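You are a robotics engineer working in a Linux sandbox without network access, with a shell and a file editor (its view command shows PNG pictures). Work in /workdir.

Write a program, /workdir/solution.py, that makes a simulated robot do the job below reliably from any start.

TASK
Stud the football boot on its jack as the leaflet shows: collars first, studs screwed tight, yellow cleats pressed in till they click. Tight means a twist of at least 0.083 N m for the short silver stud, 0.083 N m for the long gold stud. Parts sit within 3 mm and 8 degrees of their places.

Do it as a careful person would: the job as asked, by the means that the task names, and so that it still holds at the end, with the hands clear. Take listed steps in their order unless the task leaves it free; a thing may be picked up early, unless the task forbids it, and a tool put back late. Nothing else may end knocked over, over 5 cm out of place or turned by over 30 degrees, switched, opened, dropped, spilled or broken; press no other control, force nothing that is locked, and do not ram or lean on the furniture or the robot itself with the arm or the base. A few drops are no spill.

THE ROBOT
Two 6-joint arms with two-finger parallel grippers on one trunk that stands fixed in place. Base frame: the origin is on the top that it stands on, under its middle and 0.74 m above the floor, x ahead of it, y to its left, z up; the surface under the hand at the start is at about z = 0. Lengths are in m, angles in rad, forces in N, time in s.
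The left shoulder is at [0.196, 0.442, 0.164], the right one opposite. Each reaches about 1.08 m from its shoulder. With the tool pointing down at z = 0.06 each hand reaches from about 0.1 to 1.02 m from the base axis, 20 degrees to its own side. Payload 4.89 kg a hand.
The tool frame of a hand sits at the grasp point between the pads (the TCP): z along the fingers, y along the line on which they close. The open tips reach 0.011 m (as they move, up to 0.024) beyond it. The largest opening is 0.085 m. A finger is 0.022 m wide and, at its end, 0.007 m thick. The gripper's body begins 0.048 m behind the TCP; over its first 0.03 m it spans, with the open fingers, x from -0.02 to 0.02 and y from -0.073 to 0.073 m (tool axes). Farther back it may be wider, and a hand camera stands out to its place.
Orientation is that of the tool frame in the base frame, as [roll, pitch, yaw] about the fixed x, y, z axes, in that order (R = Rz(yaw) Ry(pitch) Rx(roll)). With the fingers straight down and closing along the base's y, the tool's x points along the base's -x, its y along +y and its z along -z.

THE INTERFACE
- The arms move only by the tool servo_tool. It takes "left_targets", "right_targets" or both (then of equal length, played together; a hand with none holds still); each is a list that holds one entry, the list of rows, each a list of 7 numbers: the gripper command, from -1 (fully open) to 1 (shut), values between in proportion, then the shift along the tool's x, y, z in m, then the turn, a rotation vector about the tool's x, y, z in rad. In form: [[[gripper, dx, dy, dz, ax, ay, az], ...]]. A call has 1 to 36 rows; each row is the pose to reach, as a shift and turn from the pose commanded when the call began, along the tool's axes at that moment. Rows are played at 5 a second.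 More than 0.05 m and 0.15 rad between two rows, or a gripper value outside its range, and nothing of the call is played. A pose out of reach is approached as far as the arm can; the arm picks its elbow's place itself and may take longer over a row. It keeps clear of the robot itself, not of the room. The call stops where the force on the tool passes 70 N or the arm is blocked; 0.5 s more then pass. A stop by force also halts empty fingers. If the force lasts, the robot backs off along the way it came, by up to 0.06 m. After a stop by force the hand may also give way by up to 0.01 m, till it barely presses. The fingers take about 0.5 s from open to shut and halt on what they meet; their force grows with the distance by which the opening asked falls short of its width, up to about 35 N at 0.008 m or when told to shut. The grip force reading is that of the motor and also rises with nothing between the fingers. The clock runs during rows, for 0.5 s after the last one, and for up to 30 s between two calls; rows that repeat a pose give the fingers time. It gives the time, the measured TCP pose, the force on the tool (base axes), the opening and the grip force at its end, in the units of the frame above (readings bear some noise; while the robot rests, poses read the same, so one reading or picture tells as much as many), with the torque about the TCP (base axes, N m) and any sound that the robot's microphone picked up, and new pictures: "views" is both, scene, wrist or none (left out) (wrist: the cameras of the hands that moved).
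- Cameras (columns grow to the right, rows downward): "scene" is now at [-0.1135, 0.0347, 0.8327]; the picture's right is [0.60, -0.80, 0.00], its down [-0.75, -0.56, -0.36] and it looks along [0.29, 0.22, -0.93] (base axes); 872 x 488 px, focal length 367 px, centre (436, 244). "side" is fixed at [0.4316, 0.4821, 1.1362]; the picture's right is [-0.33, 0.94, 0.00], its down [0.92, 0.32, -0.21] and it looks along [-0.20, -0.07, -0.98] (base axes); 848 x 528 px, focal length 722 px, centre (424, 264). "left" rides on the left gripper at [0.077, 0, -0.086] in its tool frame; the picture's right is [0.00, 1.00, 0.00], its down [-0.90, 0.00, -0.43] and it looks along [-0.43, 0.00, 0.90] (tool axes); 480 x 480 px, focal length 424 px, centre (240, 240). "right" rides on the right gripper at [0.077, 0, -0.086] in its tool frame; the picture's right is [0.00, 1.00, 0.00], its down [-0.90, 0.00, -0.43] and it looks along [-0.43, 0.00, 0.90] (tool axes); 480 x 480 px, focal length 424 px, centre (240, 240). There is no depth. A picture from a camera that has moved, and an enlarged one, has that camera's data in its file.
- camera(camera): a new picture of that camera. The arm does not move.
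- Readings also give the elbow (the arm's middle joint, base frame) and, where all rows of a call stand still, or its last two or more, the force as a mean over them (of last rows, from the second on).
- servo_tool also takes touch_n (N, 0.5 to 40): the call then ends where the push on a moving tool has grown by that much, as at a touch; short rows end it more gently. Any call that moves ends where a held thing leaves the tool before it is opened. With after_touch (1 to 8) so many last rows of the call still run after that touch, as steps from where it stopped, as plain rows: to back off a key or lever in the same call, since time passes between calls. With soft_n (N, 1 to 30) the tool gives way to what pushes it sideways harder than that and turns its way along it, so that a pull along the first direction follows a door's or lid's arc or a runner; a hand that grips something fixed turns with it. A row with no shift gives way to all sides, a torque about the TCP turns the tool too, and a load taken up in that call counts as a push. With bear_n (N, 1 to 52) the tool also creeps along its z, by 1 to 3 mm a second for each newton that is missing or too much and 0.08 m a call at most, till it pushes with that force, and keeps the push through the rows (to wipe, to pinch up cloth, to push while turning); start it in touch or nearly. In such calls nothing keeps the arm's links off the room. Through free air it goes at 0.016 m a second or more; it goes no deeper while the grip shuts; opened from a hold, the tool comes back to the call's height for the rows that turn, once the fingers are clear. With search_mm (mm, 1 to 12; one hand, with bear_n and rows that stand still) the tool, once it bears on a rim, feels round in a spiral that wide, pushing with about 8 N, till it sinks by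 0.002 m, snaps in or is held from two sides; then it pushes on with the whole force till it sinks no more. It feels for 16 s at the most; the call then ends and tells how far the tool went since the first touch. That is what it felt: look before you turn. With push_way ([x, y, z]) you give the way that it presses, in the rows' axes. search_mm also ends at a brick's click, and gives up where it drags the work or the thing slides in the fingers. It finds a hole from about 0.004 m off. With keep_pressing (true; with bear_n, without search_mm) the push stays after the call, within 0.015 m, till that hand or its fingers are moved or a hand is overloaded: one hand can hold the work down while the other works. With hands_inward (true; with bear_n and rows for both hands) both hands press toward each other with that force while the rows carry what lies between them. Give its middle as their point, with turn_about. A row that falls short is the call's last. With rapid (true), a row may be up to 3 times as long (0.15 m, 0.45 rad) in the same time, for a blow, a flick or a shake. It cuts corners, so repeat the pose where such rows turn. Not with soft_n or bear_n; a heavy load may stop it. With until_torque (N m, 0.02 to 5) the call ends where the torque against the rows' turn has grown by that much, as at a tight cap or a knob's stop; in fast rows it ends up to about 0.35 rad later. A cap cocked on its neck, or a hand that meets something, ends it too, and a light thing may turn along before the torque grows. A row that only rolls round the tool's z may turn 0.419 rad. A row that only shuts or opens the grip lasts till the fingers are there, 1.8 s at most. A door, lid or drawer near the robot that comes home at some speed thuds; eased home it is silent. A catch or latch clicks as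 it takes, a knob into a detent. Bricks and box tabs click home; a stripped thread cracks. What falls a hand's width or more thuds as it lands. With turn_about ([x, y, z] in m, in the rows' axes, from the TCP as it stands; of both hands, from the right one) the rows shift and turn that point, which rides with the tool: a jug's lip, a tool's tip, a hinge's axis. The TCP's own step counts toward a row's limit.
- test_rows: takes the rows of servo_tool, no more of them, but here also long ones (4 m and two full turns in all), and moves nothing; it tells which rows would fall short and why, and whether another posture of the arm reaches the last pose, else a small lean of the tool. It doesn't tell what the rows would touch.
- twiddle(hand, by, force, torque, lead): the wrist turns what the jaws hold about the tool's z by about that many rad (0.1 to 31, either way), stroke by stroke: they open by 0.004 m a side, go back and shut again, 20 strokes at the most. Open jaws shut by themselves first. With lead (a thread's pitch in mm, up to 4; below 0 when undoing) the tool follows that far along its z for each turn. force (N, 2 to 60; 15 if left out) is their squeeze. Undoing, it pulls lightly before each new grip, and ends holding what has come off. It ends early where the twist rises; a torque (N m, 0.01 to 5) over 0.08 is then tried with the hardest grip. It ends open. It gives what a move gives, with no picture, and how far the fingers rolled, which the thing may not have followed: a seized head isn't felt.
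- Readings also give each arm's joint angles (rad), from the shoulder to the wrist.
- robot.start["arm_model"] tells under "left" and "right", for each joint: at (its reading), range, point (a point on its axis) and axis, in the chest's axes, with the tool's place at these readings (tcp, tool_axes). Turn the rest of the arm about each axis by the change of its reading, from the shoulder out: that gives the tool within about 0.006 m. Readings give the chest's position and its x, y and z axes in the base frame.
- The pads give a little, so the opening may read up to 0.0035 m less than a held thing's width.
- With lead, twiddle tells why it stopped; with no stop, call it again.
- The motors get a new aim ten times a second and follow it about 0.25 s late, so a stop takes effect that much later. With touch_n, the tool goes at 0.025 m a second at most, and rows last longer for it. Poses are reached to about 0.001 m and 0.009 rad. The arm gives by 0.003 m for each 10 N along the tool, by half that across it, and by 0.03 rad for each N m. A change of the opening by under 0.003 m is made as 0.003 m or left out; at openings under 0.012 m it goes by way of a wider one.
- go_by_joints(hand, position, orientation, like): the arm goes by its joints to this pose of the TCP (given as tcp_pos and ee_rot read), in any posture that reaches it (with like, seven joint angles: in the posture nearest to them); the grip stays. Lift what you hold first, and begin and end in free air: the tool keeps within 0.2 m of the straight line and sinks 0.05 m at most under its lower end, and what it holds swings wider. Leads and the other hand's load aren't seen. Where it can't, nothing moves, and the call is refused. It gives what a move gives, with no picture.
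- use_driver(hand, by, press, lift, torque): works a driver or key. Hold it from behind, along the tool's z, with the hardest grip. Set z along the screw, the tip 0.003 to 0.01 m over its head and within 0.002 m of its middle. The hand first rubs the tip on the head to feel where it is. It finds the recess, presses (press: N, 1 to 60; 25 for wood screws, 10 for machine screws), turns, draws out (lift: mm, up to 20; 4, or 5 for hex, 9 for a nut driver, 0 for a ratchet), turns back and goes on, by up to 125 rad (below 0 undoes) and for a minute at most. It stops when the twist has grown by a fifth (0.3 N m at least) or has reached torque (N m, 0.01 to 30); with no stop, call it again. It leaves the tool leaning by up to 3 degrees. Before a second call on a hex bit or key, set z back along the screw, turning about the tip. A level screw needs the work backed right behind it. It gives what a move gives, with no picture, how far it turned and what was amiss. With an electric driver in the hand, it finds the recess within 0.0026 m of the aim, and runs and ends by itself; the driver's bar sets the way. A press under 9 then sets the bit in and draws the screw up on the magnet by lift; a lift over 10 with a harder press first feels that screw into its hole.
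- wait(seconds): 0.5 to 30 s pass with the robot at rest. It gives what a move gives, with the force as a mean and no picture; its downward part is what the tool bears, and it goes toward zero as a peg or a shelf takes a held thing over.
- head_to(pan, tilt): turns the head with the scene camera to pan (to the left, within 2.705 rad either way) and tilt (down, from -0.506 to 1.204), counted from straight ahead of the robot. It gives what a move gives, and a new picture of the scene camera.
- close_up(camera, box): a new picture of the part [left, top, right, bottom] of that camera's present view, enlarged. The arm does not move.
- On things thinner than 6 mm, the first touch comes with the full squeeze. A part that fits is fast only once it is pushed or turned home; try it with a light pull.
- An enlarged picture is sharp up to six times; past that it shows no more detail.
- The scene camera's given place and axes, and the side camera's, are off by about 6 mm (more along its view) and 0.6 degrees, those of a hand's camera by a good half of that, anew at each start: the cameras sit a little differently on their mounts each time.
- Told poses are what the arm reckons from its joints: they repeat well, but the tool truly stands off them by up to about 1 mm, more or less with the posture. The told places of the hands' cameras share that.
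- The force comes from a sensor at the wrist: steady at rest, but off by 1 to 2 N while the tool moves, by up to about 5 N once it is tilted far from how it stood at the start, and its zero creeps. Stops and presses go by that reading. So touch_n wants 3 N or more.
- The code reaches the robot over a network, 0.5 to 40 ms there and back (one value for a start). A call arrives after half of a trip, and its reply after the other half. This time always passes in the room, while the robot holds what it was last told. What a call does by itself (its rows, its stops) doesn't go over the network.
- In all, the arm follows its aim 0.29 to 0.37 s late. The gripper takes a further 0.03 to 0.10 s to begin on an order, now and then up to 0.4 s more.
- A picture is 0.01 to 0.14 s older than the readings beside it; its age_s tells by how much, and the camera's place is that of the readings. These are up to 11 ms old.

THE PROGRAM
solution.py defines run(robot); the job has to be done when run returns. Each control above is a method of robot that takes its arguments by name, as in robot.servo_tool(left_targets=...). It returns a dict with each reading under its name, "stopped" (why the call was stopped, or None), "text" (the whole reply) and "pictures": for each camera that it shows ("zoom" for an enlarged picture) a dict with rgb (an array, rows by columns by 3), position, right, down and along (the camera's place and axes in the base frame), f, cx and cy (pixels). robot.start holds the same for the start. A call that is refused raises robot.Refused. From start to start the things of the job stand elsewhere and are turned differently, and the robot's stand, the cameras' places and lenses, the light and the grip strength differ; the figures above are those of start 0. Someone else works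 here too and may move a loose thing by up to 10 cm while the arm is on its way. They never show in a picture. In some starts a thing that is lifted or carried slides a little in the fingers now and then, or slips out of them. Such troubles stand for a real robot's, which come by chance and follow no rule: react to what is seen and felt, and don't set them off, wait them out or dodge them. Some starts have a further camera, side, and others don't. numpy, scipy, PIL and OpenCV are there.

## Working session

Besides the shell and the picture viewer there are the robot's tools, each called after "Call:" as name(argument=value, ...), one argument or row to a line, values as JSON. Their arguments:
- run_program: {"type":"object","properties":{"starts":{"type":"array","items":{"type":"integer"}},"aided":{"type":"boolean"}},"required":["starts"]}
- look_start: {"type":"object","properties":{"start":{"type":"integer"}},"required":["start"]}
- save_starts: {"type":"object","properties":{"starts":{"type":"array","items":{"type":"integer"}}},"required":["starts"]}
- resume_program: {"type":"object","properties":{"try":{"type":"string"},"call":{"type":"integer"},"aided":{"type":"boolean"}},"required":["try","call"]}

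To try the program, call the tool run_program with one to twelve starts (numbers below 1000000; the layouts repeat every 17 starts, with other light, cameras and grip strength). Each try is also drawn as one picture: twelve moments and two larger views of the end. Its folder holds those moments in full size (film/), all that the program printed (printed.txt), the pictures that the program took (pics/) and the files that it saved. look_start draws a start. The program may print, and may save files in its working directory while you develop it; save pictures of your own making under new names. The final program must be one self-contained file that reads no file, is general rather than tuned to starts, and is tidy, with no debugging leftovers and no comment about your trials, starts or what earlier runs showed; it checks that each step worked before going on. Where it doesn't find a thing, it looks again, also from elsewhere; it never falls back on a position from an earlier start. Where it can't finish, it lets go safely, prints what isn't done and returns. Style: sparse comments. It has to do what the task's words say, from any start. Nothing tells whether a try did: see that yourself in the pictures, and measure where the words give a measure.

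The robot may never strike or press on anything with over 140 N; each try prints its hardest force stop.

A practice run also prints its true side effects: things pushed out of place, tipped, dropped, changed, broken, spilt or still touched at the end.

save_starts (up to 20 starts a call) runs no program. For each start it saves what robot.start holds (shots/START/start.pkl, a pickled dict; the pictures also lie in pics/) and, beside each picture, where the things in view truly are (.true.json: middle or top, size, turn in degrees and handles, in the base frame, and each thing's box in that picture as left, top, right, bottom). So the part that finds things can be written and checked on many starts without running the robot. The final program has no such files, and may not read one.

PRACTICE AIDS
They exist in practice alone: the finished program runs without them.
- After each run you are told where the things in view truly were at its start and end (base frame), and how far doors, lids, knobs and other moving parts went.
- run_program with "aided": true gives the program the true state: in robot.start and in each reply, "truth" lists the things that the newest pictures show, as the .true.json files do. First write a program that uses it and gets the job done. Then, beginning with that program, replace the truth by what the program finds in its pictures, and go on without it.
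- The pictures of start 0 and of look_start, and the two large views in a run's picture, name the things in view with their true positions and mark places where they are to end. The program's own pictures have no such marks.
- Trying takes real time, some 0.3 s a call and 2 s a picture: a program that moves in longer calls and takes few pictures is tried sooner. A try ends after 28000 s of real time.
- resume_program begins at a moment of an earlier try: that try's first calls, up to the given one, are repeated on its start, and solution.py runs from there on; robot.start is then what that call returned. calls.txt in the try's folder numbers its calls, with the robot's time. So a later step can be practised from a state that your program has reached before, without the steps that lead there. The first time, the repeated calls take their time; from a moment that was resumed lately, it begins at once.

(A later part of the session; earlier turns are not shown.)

```bash
cd /workdir; cat lib/a_geom.py lib/c_parts.py lib/d_space.py
```

```text
"""Studs a football boot: collars, studs screwed tight, cleats pressed in."""
import itertools
from collections import namedtuple
from contextlib import suppress

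import cv2
import numpy as np
from scipy import fft, ndimage
from scipy.spatial import ConvexHull, QhullError, cKDTree
from scipy.spatial.transform import Rotation

MM = 0.001
DEG = np.pi / 180
X, Y, Z = np.eye(3)
norm = np.linalg.norm


class Trouble(Exception):
    """A step did not work out."""


# A picture that shows nothing usable ends in one of the numerical errors.
FAULTS = (Trouble, ArithmeticError, LookupError, ValueError, QhullError, cv2.error)


# ---------------------------------------------------------------- geometry

def turn(vector):
    return Rotation.from_rotvec(np.array(vector, float)).as_matrix()


def turn_of(R):
    return Rotation.from_matrix(R).as_rotvec()


def unit(v):
    return v / norm(v, axis=-1, keepdims=True)


def pose(p=(0, 0, 0), R=np.eye(3)):
    T = np.eye(4)
    T[:3, :3], T[:3, 3] = R, p
    return T


def inverse(T):
    return pose(-T[:3, :3].T @ T[:3, 3], T[:3, :3].T)


def apply(T, points):
    return points @ T[:3, :3].T + T[:3, 3]


def shifted(T, v):
    return pose(T[:3, 3] + v, T[:3, :3])


def between(A, B, t):
    w = turn_of(A[:3, :3].T @ B[:3, :3])
    return pose(A[:3, 3] + t * (B[:3, 3] - A[:3, 3]), A[:3, :3] @ turn(t * w))


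def gap(A, B):
    """Distance and angle between two poses."""
    cosine = ((A * B)[..., :3, :3].sum((-2, -1)) - 1) / 2
    return norm((A - B)[..., :3, 3], axis=-1), np.arccos(np.clip(cosine, -1, 1))


def down(yaw=0.0, tilt=0.0):
    """Tool pointing down; a positive tilt raises the side with the camera."""
    return turn(yaw * Z) @ np.diag([-1.0, 1, -1]) @ turn(tilt * Y)


def upright(T):
    """The nearest attitude with the tool straight down."""
    return turn(np.cross(T[:3, 2], -Z)) @ T[:3, :3]


def rolled(T, angles):
    return [T @ pose(R=turn(angle * Z)) for angle in angles]


# -------------------------------------------------------------- kinematics

SHOULDER = np.array([0.06, -0.42, 0.164])
UPPER, FORE, SIDE, WRIST, TOOL = 0.425, 0.392, 0.134, 0.1, 0.242
JOINT_LOW = np.array([-2.9, -1.6, 0.25, -1.1, 0.35, -3.0])
JOINT_HIGH = np.array([2.9, 1.9, 2.77, 4.7, 2.8, 3.0])
MIRROR = {'right': np.ones(4), 'left': np.array([1.0, -1, 1, 1])}


def mirrored(name, T):
    return T * np.outer(MIRROR[name], MIRROR[name])


def forward(name, q):
    """Tool poses and the chain of joint centres for joint angles (n, 6)."""
    a0, a1, a2, a3, a4, a5 = q.T[:, :, None]
    out = np.cos(a0) * X + np.sin(a0) * Y
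    side = np.cross(Z, out)

    def along(a):
        return np.sin(a) * out + np.cos(a) * Z

    elbow = SHOULDER + UPPER * along(a1)
    first = elbow + FORE * along(a1 + a2)
    v = along(a1 + a2 - a3 + np.pi / 2)
    second = first + SIDE * side
    third = second + WRIST * v
    z = np.sin(a4) * along(a1 + a2 - a3 + np.pi) + np.cos(a4) * side
    x = -v * np.cos(a5) - np.cross(z, v) * np.sin(a5)
    T = np.tile(np.eye(4), (len(q), 1, 1))
    T[:, :3] = np.stack([x, np.cross(z, x), z, third + TOOL * z], 2)
    chain = [SHOULDER + 0.136 * side, elbow + 0.136 * side, elbow, first, second, third, third + 0.1 * z]
    return mirrored(name, T), np.stack(chain, 1) * MIRROR[name][:3]


def joints(name, T):
    """Joint angles for tool poses (n, 4, 4), elbow up; NaN where out of reach."""
    T = mirrored(name, np.asarray(T))
    x, z = T[:, :3, 0], T[:, :3, 2]
    third = T[:, :3, 3] - TOOL * z - SHOULDER
    with np.errstate(invalid='ignore'):
        a0 = np.arctan2(third[:, 1], third[:, 0]) - np.arcsin(SIDE / norm(third[:, :2], axis=1))
        out = np.cos(a0)[:, None] * X + np.sin(a0)[:, None] * Y
        a4 = np.arccos((z * np.cross(Z, out)).sum(1))
        pitch = np.arctan2((z * out).sum(1), z[:, 2]) % (2 * np.pi) - np.pi / 2
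        v = np.sin(pitch)[:, None] * out + np.cos(pitch)[:, None] * Z
        s, t = ((third - WRIST * v) * out).sum(1), (third - WRIST * v)[:, 2]
        a2 = np.arccos((s * s + t * t - UPPER ** 2 - FORE ** 2) / (2 * UPPER * FORE))
    a1 = np.arctan2(s, t) - np.arctan2(FORE * np.sin(a2), UPPER + FORE * np.cos(a2))
    a5 = np.arctan2(-(x * np.cross(z, v)).sum(1), -(x * v).sum(1))
    return np.stack([a0, a1, a2, a1 + a2 - pitch + np.pi / 2, a4, a5], 1)


def joint_room(q):
    """Distance to the nearest joint limit; negative where out of reach."""
    return np.nan_to_num(np.minimum(q - JOINT_LOW, JOINT_HIGH - q).min(1), nan=-1.0)


# ------------------------------------------------------------------- parts
# Each part's frame has z up as it sits on the boot, and its origin on the face it sits on.

class Kind:
    """rests: its attitudes on a flat top; stages: the leans by which it is turned the right way up;
    jaws: the lines on which it is held true; core: the stretch of its axis for the pads to cover;
    depth: how far it reaches into or over its seat."""

    def __init__(self, name, count, shape, rests, stages, jaws, core, depth):
        self.name, self.count, self.shape, self.core, self.depth = name, count, shape, np.array(core) * MM, depth * MM
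        self.stages = [turn(lean * DEG * X) for lean in stages]
        self.rests = [turn(yaw * DEG * Z) @ turn(tilt * DEG) for tilt, step in rests for yaw in range(0, 360, step)]
        self.jaws = ring(1, 0, jaws)
        self.spread = [2 * MM, 2 * MM, 0, *[0.2 * (len(stages) > 1)] * 2, 0.1]
        self.middle = (shape.corners.min(0) + shape.corners.max(0)) / 2

    def laid(self, R, point):
        """Its pose in this attitude on a top, with its middle over the point."""
        return pose(point - R @ self.middle * [1, 1, 0] - (self.shape.corners @ R[2]).min() * Z, R)


def stud(name, count, length, core):
    shape = Solid([[ring(7.5, 0, 6), ring(7.5, length, 6)],
                   [ring(6.2, length), ring(5.4, length + 2.3), ring(1.9, length + 3.4)],
                   [ring(2.3, 0, 16), ring(2.3, -9.1, 16), ring(1.5, -10.6, 16)]])
    return Kind(name, count, shape, [(90 * X, 8), (0 * X, 70), (180 * X, 70)], [90], 12, core, 10.6)


SILVER = stud('short silver stud', 4, 8, (5.5, 7.5))
GOLD = stud('long gold stud', 2, 13, (8, 12))
CLEAT = Kind('yellow cleat', 2, Solid([[oblong(20, 8.5, 0), oblong(19.4, 7.4, 8), oblong(14, 3, 12)],
                                       [oblong(12, 3.8, 0), oblong(12, 3.8, -3.9), oblong(9.6, 2.1, -5.7)]]),
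             [(90 * X, 8), (90 * Y, 10), (0 * X, 16), (180 * X, 16)], [90], 4, (7, 8), 5.7)
COLLAR = Kind('red collar', 6, Solid([[ring(9.8, 0), ring(8.15, 7)]], rims=[(ring(5, 7), Z), (ring(5, 0), -Z)]),
              [(0 * X, 360), (180 * X, 360), (30 * X, 20), (103 * X, 12)], [30, 103], 24, (4.5, 7), 4.1)
KINDS, STUDS = (COLLAR, SILVER, GOLD, CLEAT), (SILVER, GOLD)


class Part:
    def __init__(self, kind, T, seat=None):
        self.kind, self.T, self.seat = kind, T, seat

    def middle(self):
        return apply(self.T, self.kind.middle)

    def stages(self):
        return [R for R in self.kind.stages if R[2, 2] > self.T[2, 2] + 0.3]

    def block(self):
        return Block(self.kind.shape.corners, self.T)

    def outline(self, view):
        """The points on the edges of its body that a picture should show; none if most are hidden."""
        points = self.kind.shape.edges(apply(inverse(self.T), view.eye))[0]
        points = apply(self.T, points[points[:, 2] > -0.1 * MM])
        seen = view.sees(points)
        return points[seen & (seen.mean() > 0.5)]

    def shows(self, view):
        """Whether a picture has the part's outline and colour at its pose."""
        view, shape, centre = view.around(self.middle(), 0.02, 0.3 * MM), self.kind.shape, apply(self.T, 4 * MM * Z)
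        points = self.outline(view)
        if not len(points):
            return False
        colours = sample(tones(view.rgb), view.project(centre + 0.75 * (points - centre)))
        red, yellow = np.median(colours[:, 1]), np.quantile(colours[:, 2], 0.8)
        least, coloured = {COLLAR: (0.72, red > 0.15),
                           CLEAT: (0.7, yellow > 0.05 and red < 0.22),
                           GOLD: (0.66, yellow > 0.2 and red < 0.25),
                           SILVER: (0.53, yellow < 0.2 and red < 0.12)}[self.kind]
        fit = match(shape, self.T, view)
        beside = np.mean([match(shape, shifted(self.T, step), view) for step in ring(1.5 * MM, 0, 5)])
        self.stat = (fit, fit - beside, red, yellow)  # DEV
        return coloured and fit > max(least, min(beside + 0.09, 0.88))

    def like_stud(self, view):
        """Whether a picture shows what tells a loose stud from a bolt, a peg or a knot in the wood."""
        if self.T[2, 2] < -0.9 and match(self.kind.shape, self.T, view.around(self.middle(), 0.02, 0.3 * MM)) > 0.78:
            return True
        return (self.cornered if self.T[2, 2] > 0.9 else self.threaded)(view)

    def cornered(self, view):
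        """Whether a picture shows the six corners round the dome."""
        top = self.kind.shape.corners[norm(self.kind.shape.corners[:, :2], axis=1) > 7 * MM, 2].max()
        grey = np.log(view.colours(apply(self.T, ring(6.9 * MM, top, 72))) + 20).mean(1).reshape(6, 12)
        flats = grey[:, 5:8].mean(1)
        return abs(np.median(grey[:, [11, 0, 1]].mean(1) - (flats + np.roll(flats, 1)) / 2)) > 0.28

    def threaded(self, view):
        """Whether a picture shows ribs all along the shank, and not beside it."""
        axis = self.T[:3, 2]
        side = unit(np.cross(axis, view.eye - self.T[:3, 3]))
        along, ribs = np.arange(-9, -1.25, 0.1)[:, None] * axis + 2 * np.cross(side, axis), []
        for offset in (0, -5, 5):
            points = self.T[:3, 3] + (along + (offset + np.linspace(-1.2, 1.2, 5))[:, None, None] * side) * MM
            grey = np.log(view.colours(points).mean(-1) + 20)
            fine = ndimage.gaussian_filter1d(grey, 1) - ndimage.gaussian_filter1d(grey, 4)
            ribs.append(abs(np.diff(fine))[:, :76].reshape(5, 4, 19).mean((0, 2)).min())
        return ribs[0] > 0.006 + 1.3 * min(ribs[1:])


# --------------------------------------------------------------- obstacles

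WAYS = unit(np.array([d for d in itertools.product(range(-2, 3), repeat=3) if np.gcd.reduce(d) == 1], float))
FAR = 0.03


class Block:
    """A convex obstacle: the hull of some corners, grown by a margin."""

    def __init__(self, corners, T=np.eye(4), margin=0.0):
        hull = ConvexHull(corners)
        corners = apply(T, hull.points[hull.vertices])
        normals = np.unique(np.vstack([WAYS, hull.equations[:, :3]]).round(4), axis=0) @ T[:3, :3].T
        self.normals, self.offsets = np.float32(normals.T), np.float32((corners @ normals.T).max(0) + margin)
        self.low, self.high = corners.min(0) - margin, corners.max(0) + margin

    def distance(self, points):
        return (np.float32(points) @ self.normals - self.offsets).max(-1)

    def trim(self, points):
        """Pulls in the face just behind which these points lie, as they are known to be outside."""
        heights = (points @ self.normals - self.offsets).min(0)
        if -7 * MM < heights.max() < 0:
            self.offsets[heights.argmax()] += heights.max()

    def hides(self, points, eye):
        hidden, rays, middle = np.zeros(len(points), bool), points - eye, (self.low + self.high) / 2 - eye
        share = (rays @ middle / (rays * rays).sum(1)).clip(0, 1)
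        near = norm(share[:, None] * rays - middle, axis=1) < norm(self.high - self.low) / 2
        start, end = (np.float32(p) @ self.normals - self.offsets for p in (points[near], eye))
        t, entering = start / (start - end + np.float32(1e-12)), end < start
        hidden[near] = np.where(entering, t, 0).max(1).clip(0) < np.where(entering, 1, t).min(1).clip(None, 1)
        return hidden


class Heap(Block):
    """An obstacle from some points down to the bench."""

    def __init__(self, points, margin):
        super().__init__(np.vstack([points, points * [1, 1, 0]]), margin=margin)
        self.points = points


def box(x, y, z):
    return np.array(list(itertools.product(x, y, z)), float) * MM


def drum(radius, low, high, n=12):
    return np.vstack([ring(radius, low, n), ring(radius, high, n)]) * MM


def rod(a, b, radius):
    return Block(np.vstack([end + radius * WAYS[::3] for end in (a, b)]), margin=0.1 * radius)


def room(blocks, balls):
    """For each set of balls (n, m, 4): its least clearance, and how crowded it is."""
    least, crowding = np.full(len(balls), FAR), np.zeros(len(balls))
    points, radii = balls[..., :3], balls[..., 3]
    low, high = points - radii[..., None] - FAR, points + radii[..., None] + FAR
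    lowest, highest = low.min((0, 1)), high.max((0, 1))
    for block in blocks:
        if (lowest > block.high).any() or (highest < block.low).any():
            continue
        near = ((low < block.high) & (high > block.low)).all(-1)
        clear = np.full(near.shape, FAR)
        clear[near] = block.distance(points[near]) - radii[near]
        least = np.minimum(least, clear.min(1))
        for group in (clear[:, :PAD_BALLS], clear[:, PAD_BALLS:]):
            crowding += np.exp(-group.min(1).clip(0) / (4 * MM))
    return least, crowding


def tip_of(width):
    """How far the fingertips reach beyond the TCP at this opening."""
    return np.sqrt(0.057 ** 2 - (width / 2 - 0.0054) ** 2) - 0.0326


def finger_blocks(T, width):
    w, tip = width / 2 / MM, tip_of(width) / MM
    pad = box((-11, 11), (w + 0.3, w + 7), (tip - 38, tip - 0.5))
    rest = np.vstack([box((-7.5, 7.5), (w + 7, w + 13.5), [tip - 6]), box((-12, 12), (w, w + 32), [tip - 42]),
                      box((-18, 18), (w - 12, w + 45), [tip - 75])])
    return [Block(corners * (1, side, 1), T) for corners in (pad, rest) for side in (1, -1)]


def arm_blocks(name, T, margin=0.0):
    chain = forward(name, np.nan_to_num(joints(name, [T])))[1][0]
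    links = ((0, 0.07), (1, 0.075), (2, 0.055), (3, 0.055), (4, 0.055))
    shoulder = rod(chain[0], SHOULDER * MIRROR[name][:3], 0.08 + margin)
    return [shoulder, *[rod(chain[i], chain[i + 1], r + margin) for i, r in links]]


def idle_blocks(name, T):
    return arm_blocks(name, T, 0.025) + [Block(box((-60, 110), (-80, 80), (-240, 25)), T, 0.025)]


PAD_BALLS = 40


def gripper_balls(width):
    """The gripper as balls (x, y, z, radius) in the tool frame, the pads first."""
    w, tip = width / 2 / MM, tip_of(width) / MM
    pad = [(x, w + y, tip, 0) for x in (-11, 0, 11) for y in (0, 7)] + [(x, w + 3.5, tip - 8, 0) for x in (-11, 11)]
    pad += [(x, w + 3.5, tip - z, 3.8) for x in (-7.2, 0, 7.2) for z in (3.8, 12, 22, 32)]
    side = [(x, w + 13.5, tip - 6, 0.5) for x in (-7.5, 7.5)]
    side += [(0, w + 6 + 18 * t, tip - 14 - 35 * t, 8.5) for t in np.linspace(0, 1, 5)]
    side += [(0, (w + 24) * (1 - t) + (56 + 0.2 * w) * t, -26 - 42 * t, 11) for t in np.linspace(0.2, 1, 5)]
    side += [(x, (w + 6) * (1 - t) + 12 * t, tip - 64 - 20 * t, 12) for x in (-8, 8) for t in (0, 1)]
    side += [(0, 27, -78, 22), (-46, 8, -90, 12), (-46, 8, -112, 12), (-55, 17, -80, 2), (18, 17, -106, 16),
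             (-18, 17, -106, 16)]
    middle = [(0, 0, -76, 24), (81, 0, -98, 26), (50, 0, -112, 20), (0, 0, -120, 40), (0, 0, -150, 42)]
    flip = np.array([1, -1, 1, 1])
    return np.vstack([pad, pad * flip, side, side * flip, middle]) * MM


# Link, place along it and radius: seven balls for the wrist, nine for the arm and two for the shoulder.
LINK_BALLS = [(5, 0.6, 48), (5, 0, 62), (5, -0.27, 58), (4, 0.5, 50), (4, 0, 62), (4, -0.27, 58), (3, -0.2, 58),
              (3, 0.5, 50), (3, 0, 62), (2, 0.75, 50), (2, 0.5, 50), (2, 0.25, 55), (1, 1, 70), (1, 0, 75),
              (0, 0.75, 65), (0, 0.5, 70), (0, 0.25, 72), (0, 0, 97)]


def arm_balls(name, q, tool):
    """The tool's balls and the arm's, in the base frame, for joint angles (n, 6)."""
    T, chain = forward(name, np.nan_to_num(q))
    link, share, radius = np.array(LINK_BALLS).T
    link = link.astype(int)
    centres = np.concatenate([tool[:, :3] @ T[:, :3, :3].transpose(0, 2, 1) + T[:, None, :3, 3],
                              chain[:, link] + share[:, None] * (chain[:, link + 1] - chain[:, link])], 1)
    radii = np.broadcast_to(np.r_[tool[:, 3], radius * MM], centres.shape[:2])
    return np.dstack([centres, radii])


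TABLE = Block(box((-900, 1500), (-1500, 1500), (-500, 0)))
TRUNK = [Block(drum(52, 0, 80)), Block(box((-140, 78), (-25, 25), (80, 108))),
         rod(np.array([0, 0, 0.1]), np.array([-0.08, 0, 0.85]), 0.03),
         *[Block(drum(80, 0, 235), pose(SHOULDER * MIRROR[name][:3] * [1, 1, 0])) for name in MIRROR]]


def arm_room(name, poses, tool, blocks):
    """Least clearance (negative where out of reach) and crowding of an arm at these tool poses."""
    q = joints(name, poses)
    balls = arm_balls(name, q, tool)
    least, crowding = room(blocks, balls[:, :-2])
    bulk, links = balls[:, np.flatnonzero(tool[:, 3] > 8 * MM), None], balls[:, None, -11:]
    own = (norm(bulk[..., :3] - links[..., :3], axis=-1) - bulk[..., 3] - links[..., 3]).min((1, 2)) + 5 * MM
    free = joint_room(q)
    return (np.where(free > 0, np.minimum(least, own), -1.0),
            crowding + np.exp(-free.clip(0) / 0.05) + np.exp(-own.clip(0) / 0.01))


def line(A, B, step=0.04, angle=0.13):
    d, a = gap(A, B)
    n = max(1, int(np.ceil(max(d / step, a / angle))))
    return [between(A, B, (i + 1) / n) for i in range(n)]


def swing(name, A, B):
    """Poses from A to B with the joints moving evenly."""
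    q = joints(name, [A, B])
    if np.isnan(q).any():
        return line(A, B)
    fine = forward(name, np.linspace(*q, 21))[0]
    d, a = np.max([gap(*pair) for pair in zip(fine, fine[1:])], 0)
    return [*forward(name, np.linspace(*q, int(20 * max(d / 0.044, a / 0.135)) + 2))[0][1:-1], B]


def back(T, distance):
    return T @ pose((0, 0, -distance))


def route(name, start, goal, tool, blocks):
    """A free way out from the start, across, and in to the goal. None if there is none."""
    def slack(poses, ends):
        """0 or more where the room is ample, -1 where it is the least that will do."""
        ample = np.min([c + 0.15 * gap(np.array(poses), end)[0] for end, c in ends], 0).clip(None, 0.02)
        return ((arm_room(name, poses, tool, blocks)[0] - ample) / (0.8 * ample.clip(0) + 2 * MM)).min()

    def exits(T, end):
        found = [(0.0, [T])]
        for distance, height in itertools.product((0, 0.03, 0.06, 0.11), (0, 0.1, 0.2, 0.3, 0.42)):
            B = back(T, distance)
            if height > B[2, 3] + 0.03 or distance > height:
                up = shifted(B, max(height - B[2, 3], 0) * Z)
                poses = [T, *line(T, B, 0.02), *line(B, up)]
                found.append((slack(poses, [end]), poses))
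        return [way for way in found if way[0] > -1]

    ends = list(zip((start, goal), arm_room(name, [start, goal], tool, blocks)[0].clip(-0.1)))
    pairs = [(len(a) + len(b) + gap(a[-1], b[-1])[0] / 0.04, min(s, t), a, b)
             for s, a in exits(start, ends[0]) for t, b in exits(goal, ends[1])]
    best = (-1, None)
    for _, free, a, b in sorted(pairs, key=lambda pair: pair[0]):
        for across in (swing(name, a[-1], b[-1]), line(a[-1], b[-1])) if free > best[0] else ():
            halves = [between(P, Q, 0.5) for P, Q in zip([a[-1], *across], across)]
            least = min(free, slack(across + halves, ends))
            if least > best[0] and not (abs(np.diff(joints(name, [a[-1], *across]), axis=0)) > 0.4).any():
                best = (least, [*a[1:], *across, *b[-2::-1]])
            if best[0] > -0.2:
                return best[1]
    return best[1]
```

```bash
cd /workdir; cat lib/f_hand.py lib/g_survey.py lib/h_bench.py
```

```text
# ------------------------------------------------------------------- hands

OPEN, RISE = 0.085, 0.012
MOUNT = pose((0.077, 0, -0.086), turn(-0.4445 * Y) @ turn(90 * DEG * Z))
PARK = {'left': pose((0.36, 0.7, 0.52), down(0.5)), 'right': pose((0.36, -0.7, 0.52), down(-0.5))}
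PARKED = {name: idle_blocks(name, T) for name, T in PARK.items()}


def pad_strips(inner, root, length):
    """The edges of the grey strips on the finger pads, as the hand's camera sees them."""
    outer = inner + 5.08
    strip = np.array([(11, outer, root + 0.8 * length), (11, outer, root),
                      (11, inner, root), (11, inner, root + length)])
    return [strip, strip[::-1] * [1, -1, 1]]


def find_mount(pictures):
    """The camera's pose on the hand, from pictures of the two open fingers and of the shut ones."""
    left, right, closed = (View(v.rgb, MOUNT, v.f, v.centre) for v in pictures)
    backs = [[(7.5, y + 1.4, 17), (7.5, y - 1.4, 17)] for y in (-9.1, 9.1)]
    wide, shut, ends = (Outline(lines, 0.25, closed=False) for lines in (
        pad_strips(44.3, -26.3, 34), pad_strips(0.77, -13.3, 14) + 2 * backs, backs))
    sights, middle = [(wide, left), (wide, right)], shut.points.mean(0)
    small, fits = closed.around(middle, 0.026, 0.2 * MM), []
    found = search(shut, [pose(unit(middle - small.eye) * k * MM) for k in range(-16, 17, 2)], small, 65)[:3]
    for (_, T, shift), roll in itertools.product(found, (-0.015, 0, 0.015)):
        T = shifted(T, small.T[:3, :2] @ shift * small.depth(apply(T, middle)) / small.f) @ pose(R=turn(roll * Z))
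        T = refine([(shut, closed)], T, [3 * MM] * 3 + [0] * 3, reaches=(6, 4))
        T = refine([*sights, (shut, closed)], T, [3 * MM] * 3 + [0.01] * 3, reaches=(20, 12, 8, 5))
        T = refine(sights, T, [MM, MM, 0] + [0.005] * 3, reaches=(4, 3, 2))
        T = refine([(ends, closed)], T, [0, 0, 3 * MM, 0, 0, 0], reaches=(12, 6, 3))
        fits.append((min(match(shape, T, view) for shape, view in (*sights, (ends, closed))), inverse(T) @ MOUNT))
    return max(fits, key=lambda fit: fit[0])


class Hand:
    def __init__(self, robot, name):
        self.robot, self.name, self.reading = robot, name, robot.start
        self.aim, self.opening, self.mount = self.at(), OPEN, MOUNT
        self.part = self.hold = self.source = None

    def read(self, key):
        return np.array(self.reading[f'{self.name}_{key}'], float)

    def width(self):
        return float(self.read('gripper_width').clip(0, OPEN))

    def at(self):
        return pose(self.read('tcp_pos'), Rotation.from_euler('xyz', self.read('ee_rot')).as_matrix())

    def play(self, poses, openings=None, **options):
        """Plays poses as rows; tells whether the touch or torque asked for ended them."""
        steps = list(zip(poses, openings or [self.opening] * len(poses)))
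        while steps:
            count = next((i for i, (T, _) in enumerate(steps[:36]) if gap(self.aim, T)[1] > 2.9), 36)
            rows = [[1 - 2 * opening / OPEN, *D[:3, 3], *turn_of(D[:3, :3])]
                    for T, opening in steps[:count] for D in [inverse(self.aim) @ T]]
            try:
                self.reading = self.robot.servo_tool(**{f'{self.name}_targets': [np.array(rows).tolist()]}, **options)
            except self.robot.Refused as refusal:
                raise Trouble(str(refusal)) from refusal
            (self.aim, self.opening), steps = steps[:count][-1], steps[count:]
            stopped = self.reading['stopped']
            if 'out of reach' in self.reading['text'] or 'leant on' in self.reading['text']:
                stopped = 'the arm fell short or met something'
            if stopped:
                self.aim = self.at()
                if 'asked' not in stopped:
                    raise Trouble(stopped)
            if self.part and self.empty():
                raise Trouble('a part slipped out')
            if stopped:
                return True
        return False

    def miss(self):
        """How far the tool is from its aim, where 1 is as far as it may be at rest in free air."""
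        return max(np.divide(gap(self.aim, self.at()), (1.6 * MM, 0.015)))

    def move(self, poses):
        self.play([*poses, poses[-1]])
        if self.miss() > 1:
            self.play([self.aim] * 2)
        if (miss := self.miss()) > 1.2:
            self.aim = self.at()
            note('resync', miss)
        if miss > 3:
            raise Trouble('the arm was held up')

    def go(self, T, step=0.04):
        self.move(line(self.aim, T, step))

    def feel(self, T):
        """Goes slowly to a pose; tells whether something stopped it."""
        start, way = self.aim, (T - self.aim)[:3, 3]
        touched = self.play([*line(start, T, 4 * MM), T], touch_n=7)
        if touched:
            self.aim = between(start, T, (self.aim - start)[:3, 3] @ way / (way @ way))
        return touched

    def bear(self, T):
        """Aims at a pose that may lie beyond a stop, and gives the upward force on the hand."""
        self.play([*line(self.aim, T, 4 * MM), T, T])
        return self.read('mean force')[2]

    def push(self, force, level):
        """Goes down in small steps till the upward force is this much or the aim is at this level."""
        while self.aim[2, 3] > level and self.read('mean force')[2] < force and not self.clicked():
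            self.bear(shifted(self.aim, -1.7 * MM * Z))

    def clicked(self):
        return any(sound in str(self.reading.get('heard')) for sound in ('snap', 'click'))

    def tug(self, idle=np.inf):
        """Whether what the fingers hold resists a light pull; idle is the force read in free air."""
        rest = shifted(self.aim, (self.at() - self.aim)[2, 3] * Z)
        pulled = self.bear(shifted(rest, 3.5 * MM * Z))
        return min(self.bear(rest), idle) - pulled > 3

    def twist(self):
        """The torque about the vertical at rest, as a mean of some readings."""
        readings = []
        for _ in range(3):
            self.play([self.aim])
            readings.append(self.read('ft_torque')[2])
        return np.mean(readings)

    def grip(self, opening):
        self.play([self.aim] * 3, [opening] * 3)

    def roll(self, angle, **options):
        """Rolls the tool about its own axis; tells whether a torque stopped it."""
        angles = np.linspace(0, angle, int(abs(angle) / 0.4) + 2)
        stopped = self.play(rolled(self.aim, [*angles[1:], angle]), **options)
        if stopped:
            self.play([self.aim] * 4)
            self.aim = self.at()
        return stopped

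    def lift(self):
        self.go(shifted(self.aim, RISE * Z), 6 * MM)

    def clasp(self, width):
        self.play([self.aim] * 5, [width + 3 * MM] * 2 + [0] * 3)

    def empty(self):
        return self.width() < 3 * MM

    def look(self, box=None):
        """A picture of the hand's camera, or an enlarged part of it."""
        if box is None:
            reply = self.robot.camera(camera=self.name)
        else:
            reply = self.robot.close_up(camera=self.name, box=[float(b) for b in box])
        picture, T = next(iter(reply['pictures'].values())), self.at()
        return View(np.ascontiguousarray(picture['rgb']), T @ self.mount, picture['f'],
                    (picture['cx'] - 0.5, picture['cy'] - 0.5), finger_blocks(T, self.width()))

    def zoom(self, points, border):
        """An enlarged picture that shows these points with a border round them."""
        view, points = View(None, self.at() @ self.mount, 423.83, (240, 240)), np.atleast_2d(points)
        uv = view.project(points)
        half = np.clip(np.ptp(uv, axis=0).max() / 2 + border * view.f / view.depth(points).min(), 40, 240)
        middle = np.clip((uv.min(0) + uv.max(0)) / 2, half, 480 - half)
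        return self.look(np.rint([*(middle - half), *(middle + half)]))

    def calibrate(self):
        self.grip(0)
        closed = self.look((160, 265, 320, 425))
        self.grip(OPEN)
        quality, mount = find_mount([self.look((0, 275, 170, 445)), self.look((310, 275, 480, 445)), closed])
        if quality > 0.6:
            self.mount = mount

    def balls(self):
        """The gripper and what it holds, as balls in the tool frame."""
        balls = gripper_balls(self.width())
        if self.part is None:
            return balls
        corners = apply(self.hold, self.part.kind.shape.corners[::5])
        return np.vstack([balls, np.c_[corners, np.full(len(corners), 2 * MM)]])


# ------------------------------------------------------------------ survey

def ground(x_range, y_range, step, z=0.0):
    x, y = np.meshgrid(np.arange(*x_range, step), np.arange(*y_range, step), indexing='ij')
    return np.float32(np.dstack([x, y, np.full(x.shape, z)]))


def visible(view, grid, screens=(), stride=5):
    """Which points of a grid the view shows, judged coarsely and with a margin round the robot."""
    coarse = grid[::stride, ::stride]
    seen = ndimage.binary_erosion(view.sees(coarse.reshape(-1, 3), 3).reshape(coarse.shape[:2]), border_value=1)
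    seen[seen] = view.sees(coarse[seen], 3, screens)
    nearest = [np.minimum((np.arange(n) + stride // 2) // stride, m - 1) for n, m in zip(grid.shape, seen.shape)]
    return seen[np.ix_(*nearest)]


def mosaic(views, grid, measure, screens=()):
    """A measure of the pictures laid on a grid, as a mean over the views that show each point."""
    total, count = 0, 0
    for view in views:
        seen = visible(view, grid, screens)[..., None]
        total, count = total + measure(sample(view.rgb, view.project(grid))) * seen, count + seen
    return total / np.float32(np.maximum(count, 1))


def edge_ways(rgb):
    """Edges as complex numbers: twice their angle, and a strength of 0 to 1."""
    du, dv = gradients(rgb)
    doubled = ((dv + 1j * du) ** 2).sum(-1, keepdims=True)
    return doubled / (abs(doubled) + 0.02 * np.sqrt(abs(doubled)) + 1e-9)


def find_fixture(views, rim, details):
    """The pose of a fixture from the rim of its top face, and how well that shows."""
    step = 2 * MM
    grid = ground(*BENCH, step, rim.points[0, 2])
    field = fft.fft2(ndimage.gaussian_filter(mosaic(views, grid, edge_ways)[..., 0], 1.3))
    found = []
    for yaw in np.arange(0, 360, 3) * DEG:
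        R, template = turn(yaw * Z), np.zeros(field.shape, np.complex64)
        np.add.at(template, tuple(np.rint(rim.points @ R.T / step).astype(int).T[:2]),
                  -(rim.tangents @ R.T @ [1, 1j, 0]) ** 2)
        score = fft.ifft2(field * fft.fft2(template).conj()).real
        found.append((score.max(), pose(grid.reshape(-1, 3)[score.argmax()] * [1, 1, 0], R)))
    starts, fits = [], []
    for _, T in sorted(found, key=lambda f: -f[0]):
        if len(starts) < 5 and all(d > 0.02 or a > 0.3 for d, a in (gap(T, P) for P in starts)):
            starts.append(T)
            near = [v for v in views if v.sees(apply(T, rim.points[::10])).mean() > 0.6]
            sights = [(shape, view) for view in near for shape in (rim, details)]
            T = refine(sights[::2], T, [5 * MM, 5 * MM, 0, 0, 0, 0.05], reaches=(4, 3))
            T = refine(sights, T, [3 * MM, 3 * MM, 0, 0, 0, 0.02], reaches=(3, 2))
            T = refine(sights[1::2], T, [MM, MM, 0, 0, 0, 0.005], reaches=(2, 2))
            fits.append((np.mean([match(shape, T, view) for shape, view in sights] or 0), T))
    return max(fits, key=lambda fit: fit[0])


def relief(view, others):
    """Points on the edges in a picture, placed in space by two neighbouring views."""
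    def detail(v):
        grey = tones(v.rgb, 0.8)[..., 0]
        return grey - cv2.GaussianBlur(grey, (0, 0), 2.4)

    def patch(image):
        return cv2.GaussianBlur(image, (0, 0), 2.0)[v, u]

    mine, theirs = detail(view), [detail(other) for other in others]
    v, u = np.nonzero((abs(mine) > 0.025) & (np.indices(mine.shape).sum(0) % 2 == 0))
    corners, top, energy = np.float32([[0, 0], [479, 0], [0, 479], [479, 479]]), view.eye[2], patch(mine * mine)
    levels = top - 1 / np.linspace(1 / (top + 0.03), 1 / (top - 0.3), 80)
    cost = np.zeros((len(levels), len(u)), np.float32)
    for (k, z), (other, image) in itertools.product(enumerate(levels), zip(others, theirs)):
        H = cv2.getPerspectiveTransform(corners, np.float32(other.project(view.on_level(corners, z))))
        warped = cv2.warpPerspective(image, H, mine.shape, flags=cv2.INTER_LINEAR | cv2.WARP_INVERSE_MAP)
        cost[k] += patch((mine - warped) ** 2) / (energy + patch(warped * warped) + 1e-5) / len(others)
    k = cost[1:-1].argmin(0) + 1
    low, best, high = (cost[k + d, np.arange(len(k))] for d in (-1, 0, 1))
    rival = np.where(abs(np.arange(len(levels))[:, None] - k) > 3, cost, 9).min(0)
    k = k + np.clip(0.5 * (low - high) / np.maximum(low + high - 2 * best, 1e-6), -0.5, 0.5)
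    points = view.on_level(np.c_[u, v], np.interp(k, np.arange(len(levels)), levels)[:, None])
    points = points[(best < 0.15) & (rival > 2 * best + 0.08)]
    return points[view.sees(points)]


def clumps(points, cell, least):
    """Groups of points that hang together."""
    if len(points) < least:
        return []
    index = np.int32((points - points.min(0)) / cell)
    count = np.zeros(index.max(0) + 1, int)
    np.add.at(count, tuple(index.T), 1)
    labels = ndimage.label(count >= 3, np.ones((3, 3, 3)))[0][tuple(index.T)]
    return [points[labels == k] for k in np.flatnonzero(np.bincount(labels) >= least) if k]


def leaflet_block(points):
    """The tent whose front face runs through most of these points."""
    trios = points[np.random.default_rng(0).integers(len(points), size=(150, 3))]
    normals = unit(np.cross(trios[:, 1] - trios[:, 0], trios[:, 2] - trios[:, 0]) + 1e-12)
    face = points[max((abs((points - a) @ n) < 3 * MM for a, n in zip(trios[:, 0], normals)), key=np.sum)]
    middle = face.mean(0)
    normal = np.linalg.eigh(np.cov(face.T))[1][:, 0]
    normal *= np.sign(normal[2])
    if not 0.15 < normal[2] < 0.6:
        return None
    T = pose(middle * [1, 1, 0], turn(np.arctan2(normal[1], normal[0]) * Z))
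    face = apply(inverse(T), points[abs((points - middle) @ normal) < 6 * MM])
    slope, top = normal[2] / norm(normal[:2]), max(LEAFLET_HEIGHT, np.quantile(face[:, 2], 0.99))
    ridge = slope * (middle[2] - top)
    section = [(slope * middle[2], 0), (ridge, top), (min(slope * middle[2] - LEAFLET_DEPTH, ridge), 0)]
    return Block([(x, y, z) for x, z in section for y in np.quantile(face[:, 1], (0.002, 0.998))], T, 3 * MM)


def other_things(clouds, known):
    """Blocks for whatever else stands on the bench and for the wall, and low skirts that may take in a part."""
    def outside(points, blocks):
        return points[np.min([b.distance(points) for b in blocks], 0) > 0.012]

    clouds = [outside(cloud[cloud[:, 2] > 0.012], known) for cloud in clouds]
    tall = [c for c in clumps(np.vstack([cloud[cloud[:, 2] > 0.05] for cloud in clouds]), 0.025, 200)
            if np.ptp(c[:, :2], axis=0).max() > 0.1]
    tents = [tent for tent in map(leaflet_block, tall) if tent]
    wall = max([tent.high[0] for tent in tents] or [BENCH[0][1]]) / MM
    tents.append(Block(box((wall, wall + 300), (-1500, 1500), (0, 1500))))
    clouds = [outside(cloud, tents) for cloud in clouds]
    agreed = [cloud[cKDTree(np.vstack(clouds[:i] + clouds[i + 1:])).query(cloud)[0] < 4 * MM]
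              for i, cloud in enumerate(clouds)]
    things = [c for c in clumps(np.vstack(agreed), 0.012, 25) if np.quantile(c[:, 2], 0.7) > 0.019
              and (np.ptp(c[:, :2], axis=0).max() > 0.035 or c[:, 2].max() > 0.045)]
    cores = [c[c[:, 2] > 0.025] for c in things]
    return tents + [Heap(c, 5 * MM) for c in cores if len(c) > 8], [Heap(c, 2 * MM) for c in things]


def fence(y, side):
    """A block for what may stand beyond the part of the bench that was surveyed."""
    return Block([(x, y + far, z) for x, z in ((0.13, 0), (0.25, 0.28), (1, 0.28), (1, 0)) for far in (0, side)])


def part_signs(rgb):
    """How much each place looks like a small bright-edged, a yellow or a red thing."""
    du, dv = gradients(rgb)
    a, b, c = (cv2.GaussianBlur((p * q).sum(-1), (0, 0), 4.5) for p, q in ((du, du), (du, dv), (dv, dv)))
    _, red, yellow = tones(rgb, 3.0).transpose(2, 0, 1)
    red, yellow = (image - cv2.blur(image, (61, 61)) for image in (red, yellow))
    return np.dstack([np.sqrt(abs((a + c) / 2 - np.hypot((a - c) / 2, b))), yellow - red.clip(0), red])


# ------------------------------------------------------------------- bench

HOLE = Outline([ring(2.8, 0)], 0.4)
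SLOT = Outline([oblong(13, 5, 0)], 0.4)
BORE = Outline([ring(2.65, INSERT_TOP - SOLE)], 0.4)


class Seat:
    """A place for a part, and the mark that shows where it is."""

    def __init__(self, fixture, point, kinds, mark, below=None):
        self.T, self.kinds, self.mark, self.below = fixture @ pose(np.array(point) * MM), kinds, mark, below
        self.yaws = np.arange(0, 360, 180 if CLEAT in kinds else 15) * DEG
        self.fast, self.turned = False, 0.0

    def poses(self):
        return rolled(self.T, self.yaws)


class Bench:
    """What is known of the things on the bench."""

    def __init__(self, holder, tray, boot):
        self.holder, self.tray, self.boot = holder, tray, boot
        self.parts, self.others, self.skirts, self.blanks = [], [], [], []
        plate, pegs, last = holder_blocks(holder), tray_blocks(tray), boot_blocks(boot)
        self.fixtures, self.upper = [*plate, *pegs, *last], last[:4]
        self.tops = [*plate, pegs[0], *pegs[1::2], last[-2], *self.upper]
        self.inserts = [Block(drum(4.6, 0, 4.1) + np.array(p) * MM, boot) for p in FRONT + HEEL]
        self.stands = ([Seat(holder, p, (SILVER, GOLD), HOLE) for p in HOLES]
                       + [Seat(holder, p, (CLEAT,), SLOT) for p in HOLDER_SLOTS])
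        collars = [Seat(boot, p, (COLLAR,), BORE) for p in FRONT + HEEL]
        studs = [Seat(boot, p + 7 * Z, (SILVER if p in FRONT else GOLD,), BORE, below)
                 for p, below in zip(FRONT + HEEL, collars)]
        self.seats = collars + studs + [Seat(boot, p, (CLEAT,), SLOT) for p in SOLE_SLOTS]

    def screens(self, *without):
        return [*TRUNK, *self.fixtures, *self.inserts, *self.others,
                *[part.block() for part in self.parts if part not in without]]

    def blocks(self, *without):
        return self.screens(*without) + self.skirts

    def add(self, part):
        self.parts.append(part)
        rest = [skirt.points[norm((skirt.points - part.middle())[:, :2], axis=1) > 0.02] for skirt in self.skirts]
        self.skirts = [Heap(points, 2 * MM) for points in rest if len(points) > 8]

    def below(self, points):
        """The points let down on the top under each."""
        levels = np.zeros(points.shape[:-1])
        for top in self.tops:
            z, near = top.high[2], ((points > top.low) & (points < top.high))[..., :2].all(-1)
            over = np.array(near & (points[..., 2] > z - 0.02))
            over[over] = top.distance(points[over] * [1, 1, 0] + (z - MM) * Z) < 0
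            levels = np.where(over, np.maximum(levels, z), levels)
        return points * [1, 1, 0] + levels[..., None] * Z

    def free_points(self, part):
        """Points on and round the holder where a part can be laid."""
        grid = np.r_[-0.2, -0.15, -0.065:0.07:0.043, 0.15, 0.2]
        points = self.below(apply(self.holder, np.array([(x, y, 0.02) for x in grid for y in grid])))
        balls = np.c_[points + 0.03 * Z, np.full(len(points), 0.026)][:, None].repeat(PAD_BALLS + 1, 1)
        free = (room(self.blocks(part), balls)[0] > 0) & (points[:, 0] > 0.12) & (points[:, 2] < 0.02)
        return [p for p in points[free] if all(norm(seat.T[:3, 3] - p) > 0.015 for seat in self.stands)]

    def on(self, seat):
        return next((part for part in self.parts if part.seat is seat), None)

    def vacant(self, seat, without=None):
        return all(part is without or part.seat is not None and part.seat is not seat
                   or norm(part.middle() - seat.T[:3, 3]) > 0.022 for part in self.parts)

    def missing(self):
        return [kind for kind in KINDS if sum(part.kind is kind for part in self.parts) < kind.count]

    def spots(self, views):
        """Places that may hold a part, as (likelihood, point, kinds)."""
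        found = []
        sole = np.r_[np.min([b.low for b in self.upper], 0), np.max([b.high for b in self.upper], 0)]
        for grid, screens in ((ground(*BENCH, 1.25 * MM, 0.02), self.others + self.upper),
                              (ground(sole[[0, 3]], sole[[1, 4]], 1.25 * MM, SOLE * MM), [])):
            grid = np.float32(self.below(grid) + 6 * MM * Z)
            signs = mosaic(views, grid, part_signs, screens)
            for part in self.parts:
                signs *= (norm((grid - part.middle())[..., :2], axis=-1, keepdims=True) / 0.014).clip(0, 1) ** 2
            for sign, kinds, usual in zip(signs.transpose(2, 0, 1), ((SILVER, GOLD), (GOLD, CLEAT), (COLLAR,)),
                                          (0.08, 0.15, 0.3)):
                peaks = (sign == ndimage.maximum_filter(sign, 11)) & (sign > 0.2 * usual)
                points, likelihood = grid[peaks].astype(float), sign[peaks] / usual
                for skirt in self.skirts:
                    likelihood[skirt.distance(points) < 0] *= 0.6
                if kinds[0] is not COLLAR:
                    likelihood *= np.where(points[:, 2] > 0.01, 0.55, 1)
                    likelihood /= np.maximum(norm(points - self.holder[:3, 3], axis=1) / 0.35, 1) ** 2
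                found += [(s, p, kinds) for s, p in zip(likelihood, points) if screens or p[2] > 0.1]
        return found

    def identify(self, view, spot):
        """The part, not yet known, that a picture shows at a spot, if any."""
        fits, near = [], view.around(spot, 0.035, 0.3 * MM)
        for kind in KINDS:
            seats = [seat for seat in self.stands + self.seats
                     if kind in seat.kinds and kind is not COLLAR and norm(seat.T[:3, 3] - spot) < 0.02]
            for seat in (None, *seats):
                poses = [kind.laid(R, self.below(spot)) for R in kind.rests]
                if seat:
                    poses = [shifted(T, 3 * MM * Z * bool(seat.below)) for T in seat.poses()[:4]]
                part = Part(kind, locate(kind.shape, poses, view, 0.002 if seat else 0.011, kind.spread)[1], seat)
                afloat = not seat and part.T[2, 2] > 0.99 and any(norm((s.T - part.T)[:2, 3]) < 5 * MM for s in seats)
                beneath = self.on(seat.below) if seat and seat.below else None
                known = any(norm((other.middle() - part.middle()) * [1, 1, 0.3]) < 6 * MM
                            for other in self.parts if other is not beneath)
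                if not (afloat or known) and part.shows(view) and (seat or kind not in STUDS or part.like_stud(view)):
                    fits.append((evidence(kind.shape, part.T, near) * (1.2 if seat else 1), part))
        if not fits:
            return None
        part = max(fits, key=lambda fit: fit[0])[1]
        rise = self.below(part.middle())[2] - self.below(spot)[2]
        if part.seat is None:
            part.T = pose(view.on_level(view.project(part.T[:3, 3]), part.T[2, 3] + rise), part.T[:3, :3])
        return part

    def floor(self, part):
        """The level that the fingertips have to stay above at a part."""
        lowest = part.T[2, 3] if part.seat else apply(part.T, part.kind.shape.corners)[:, 2].min()
        return max(lowest, self.below(part.middle())[2])
```

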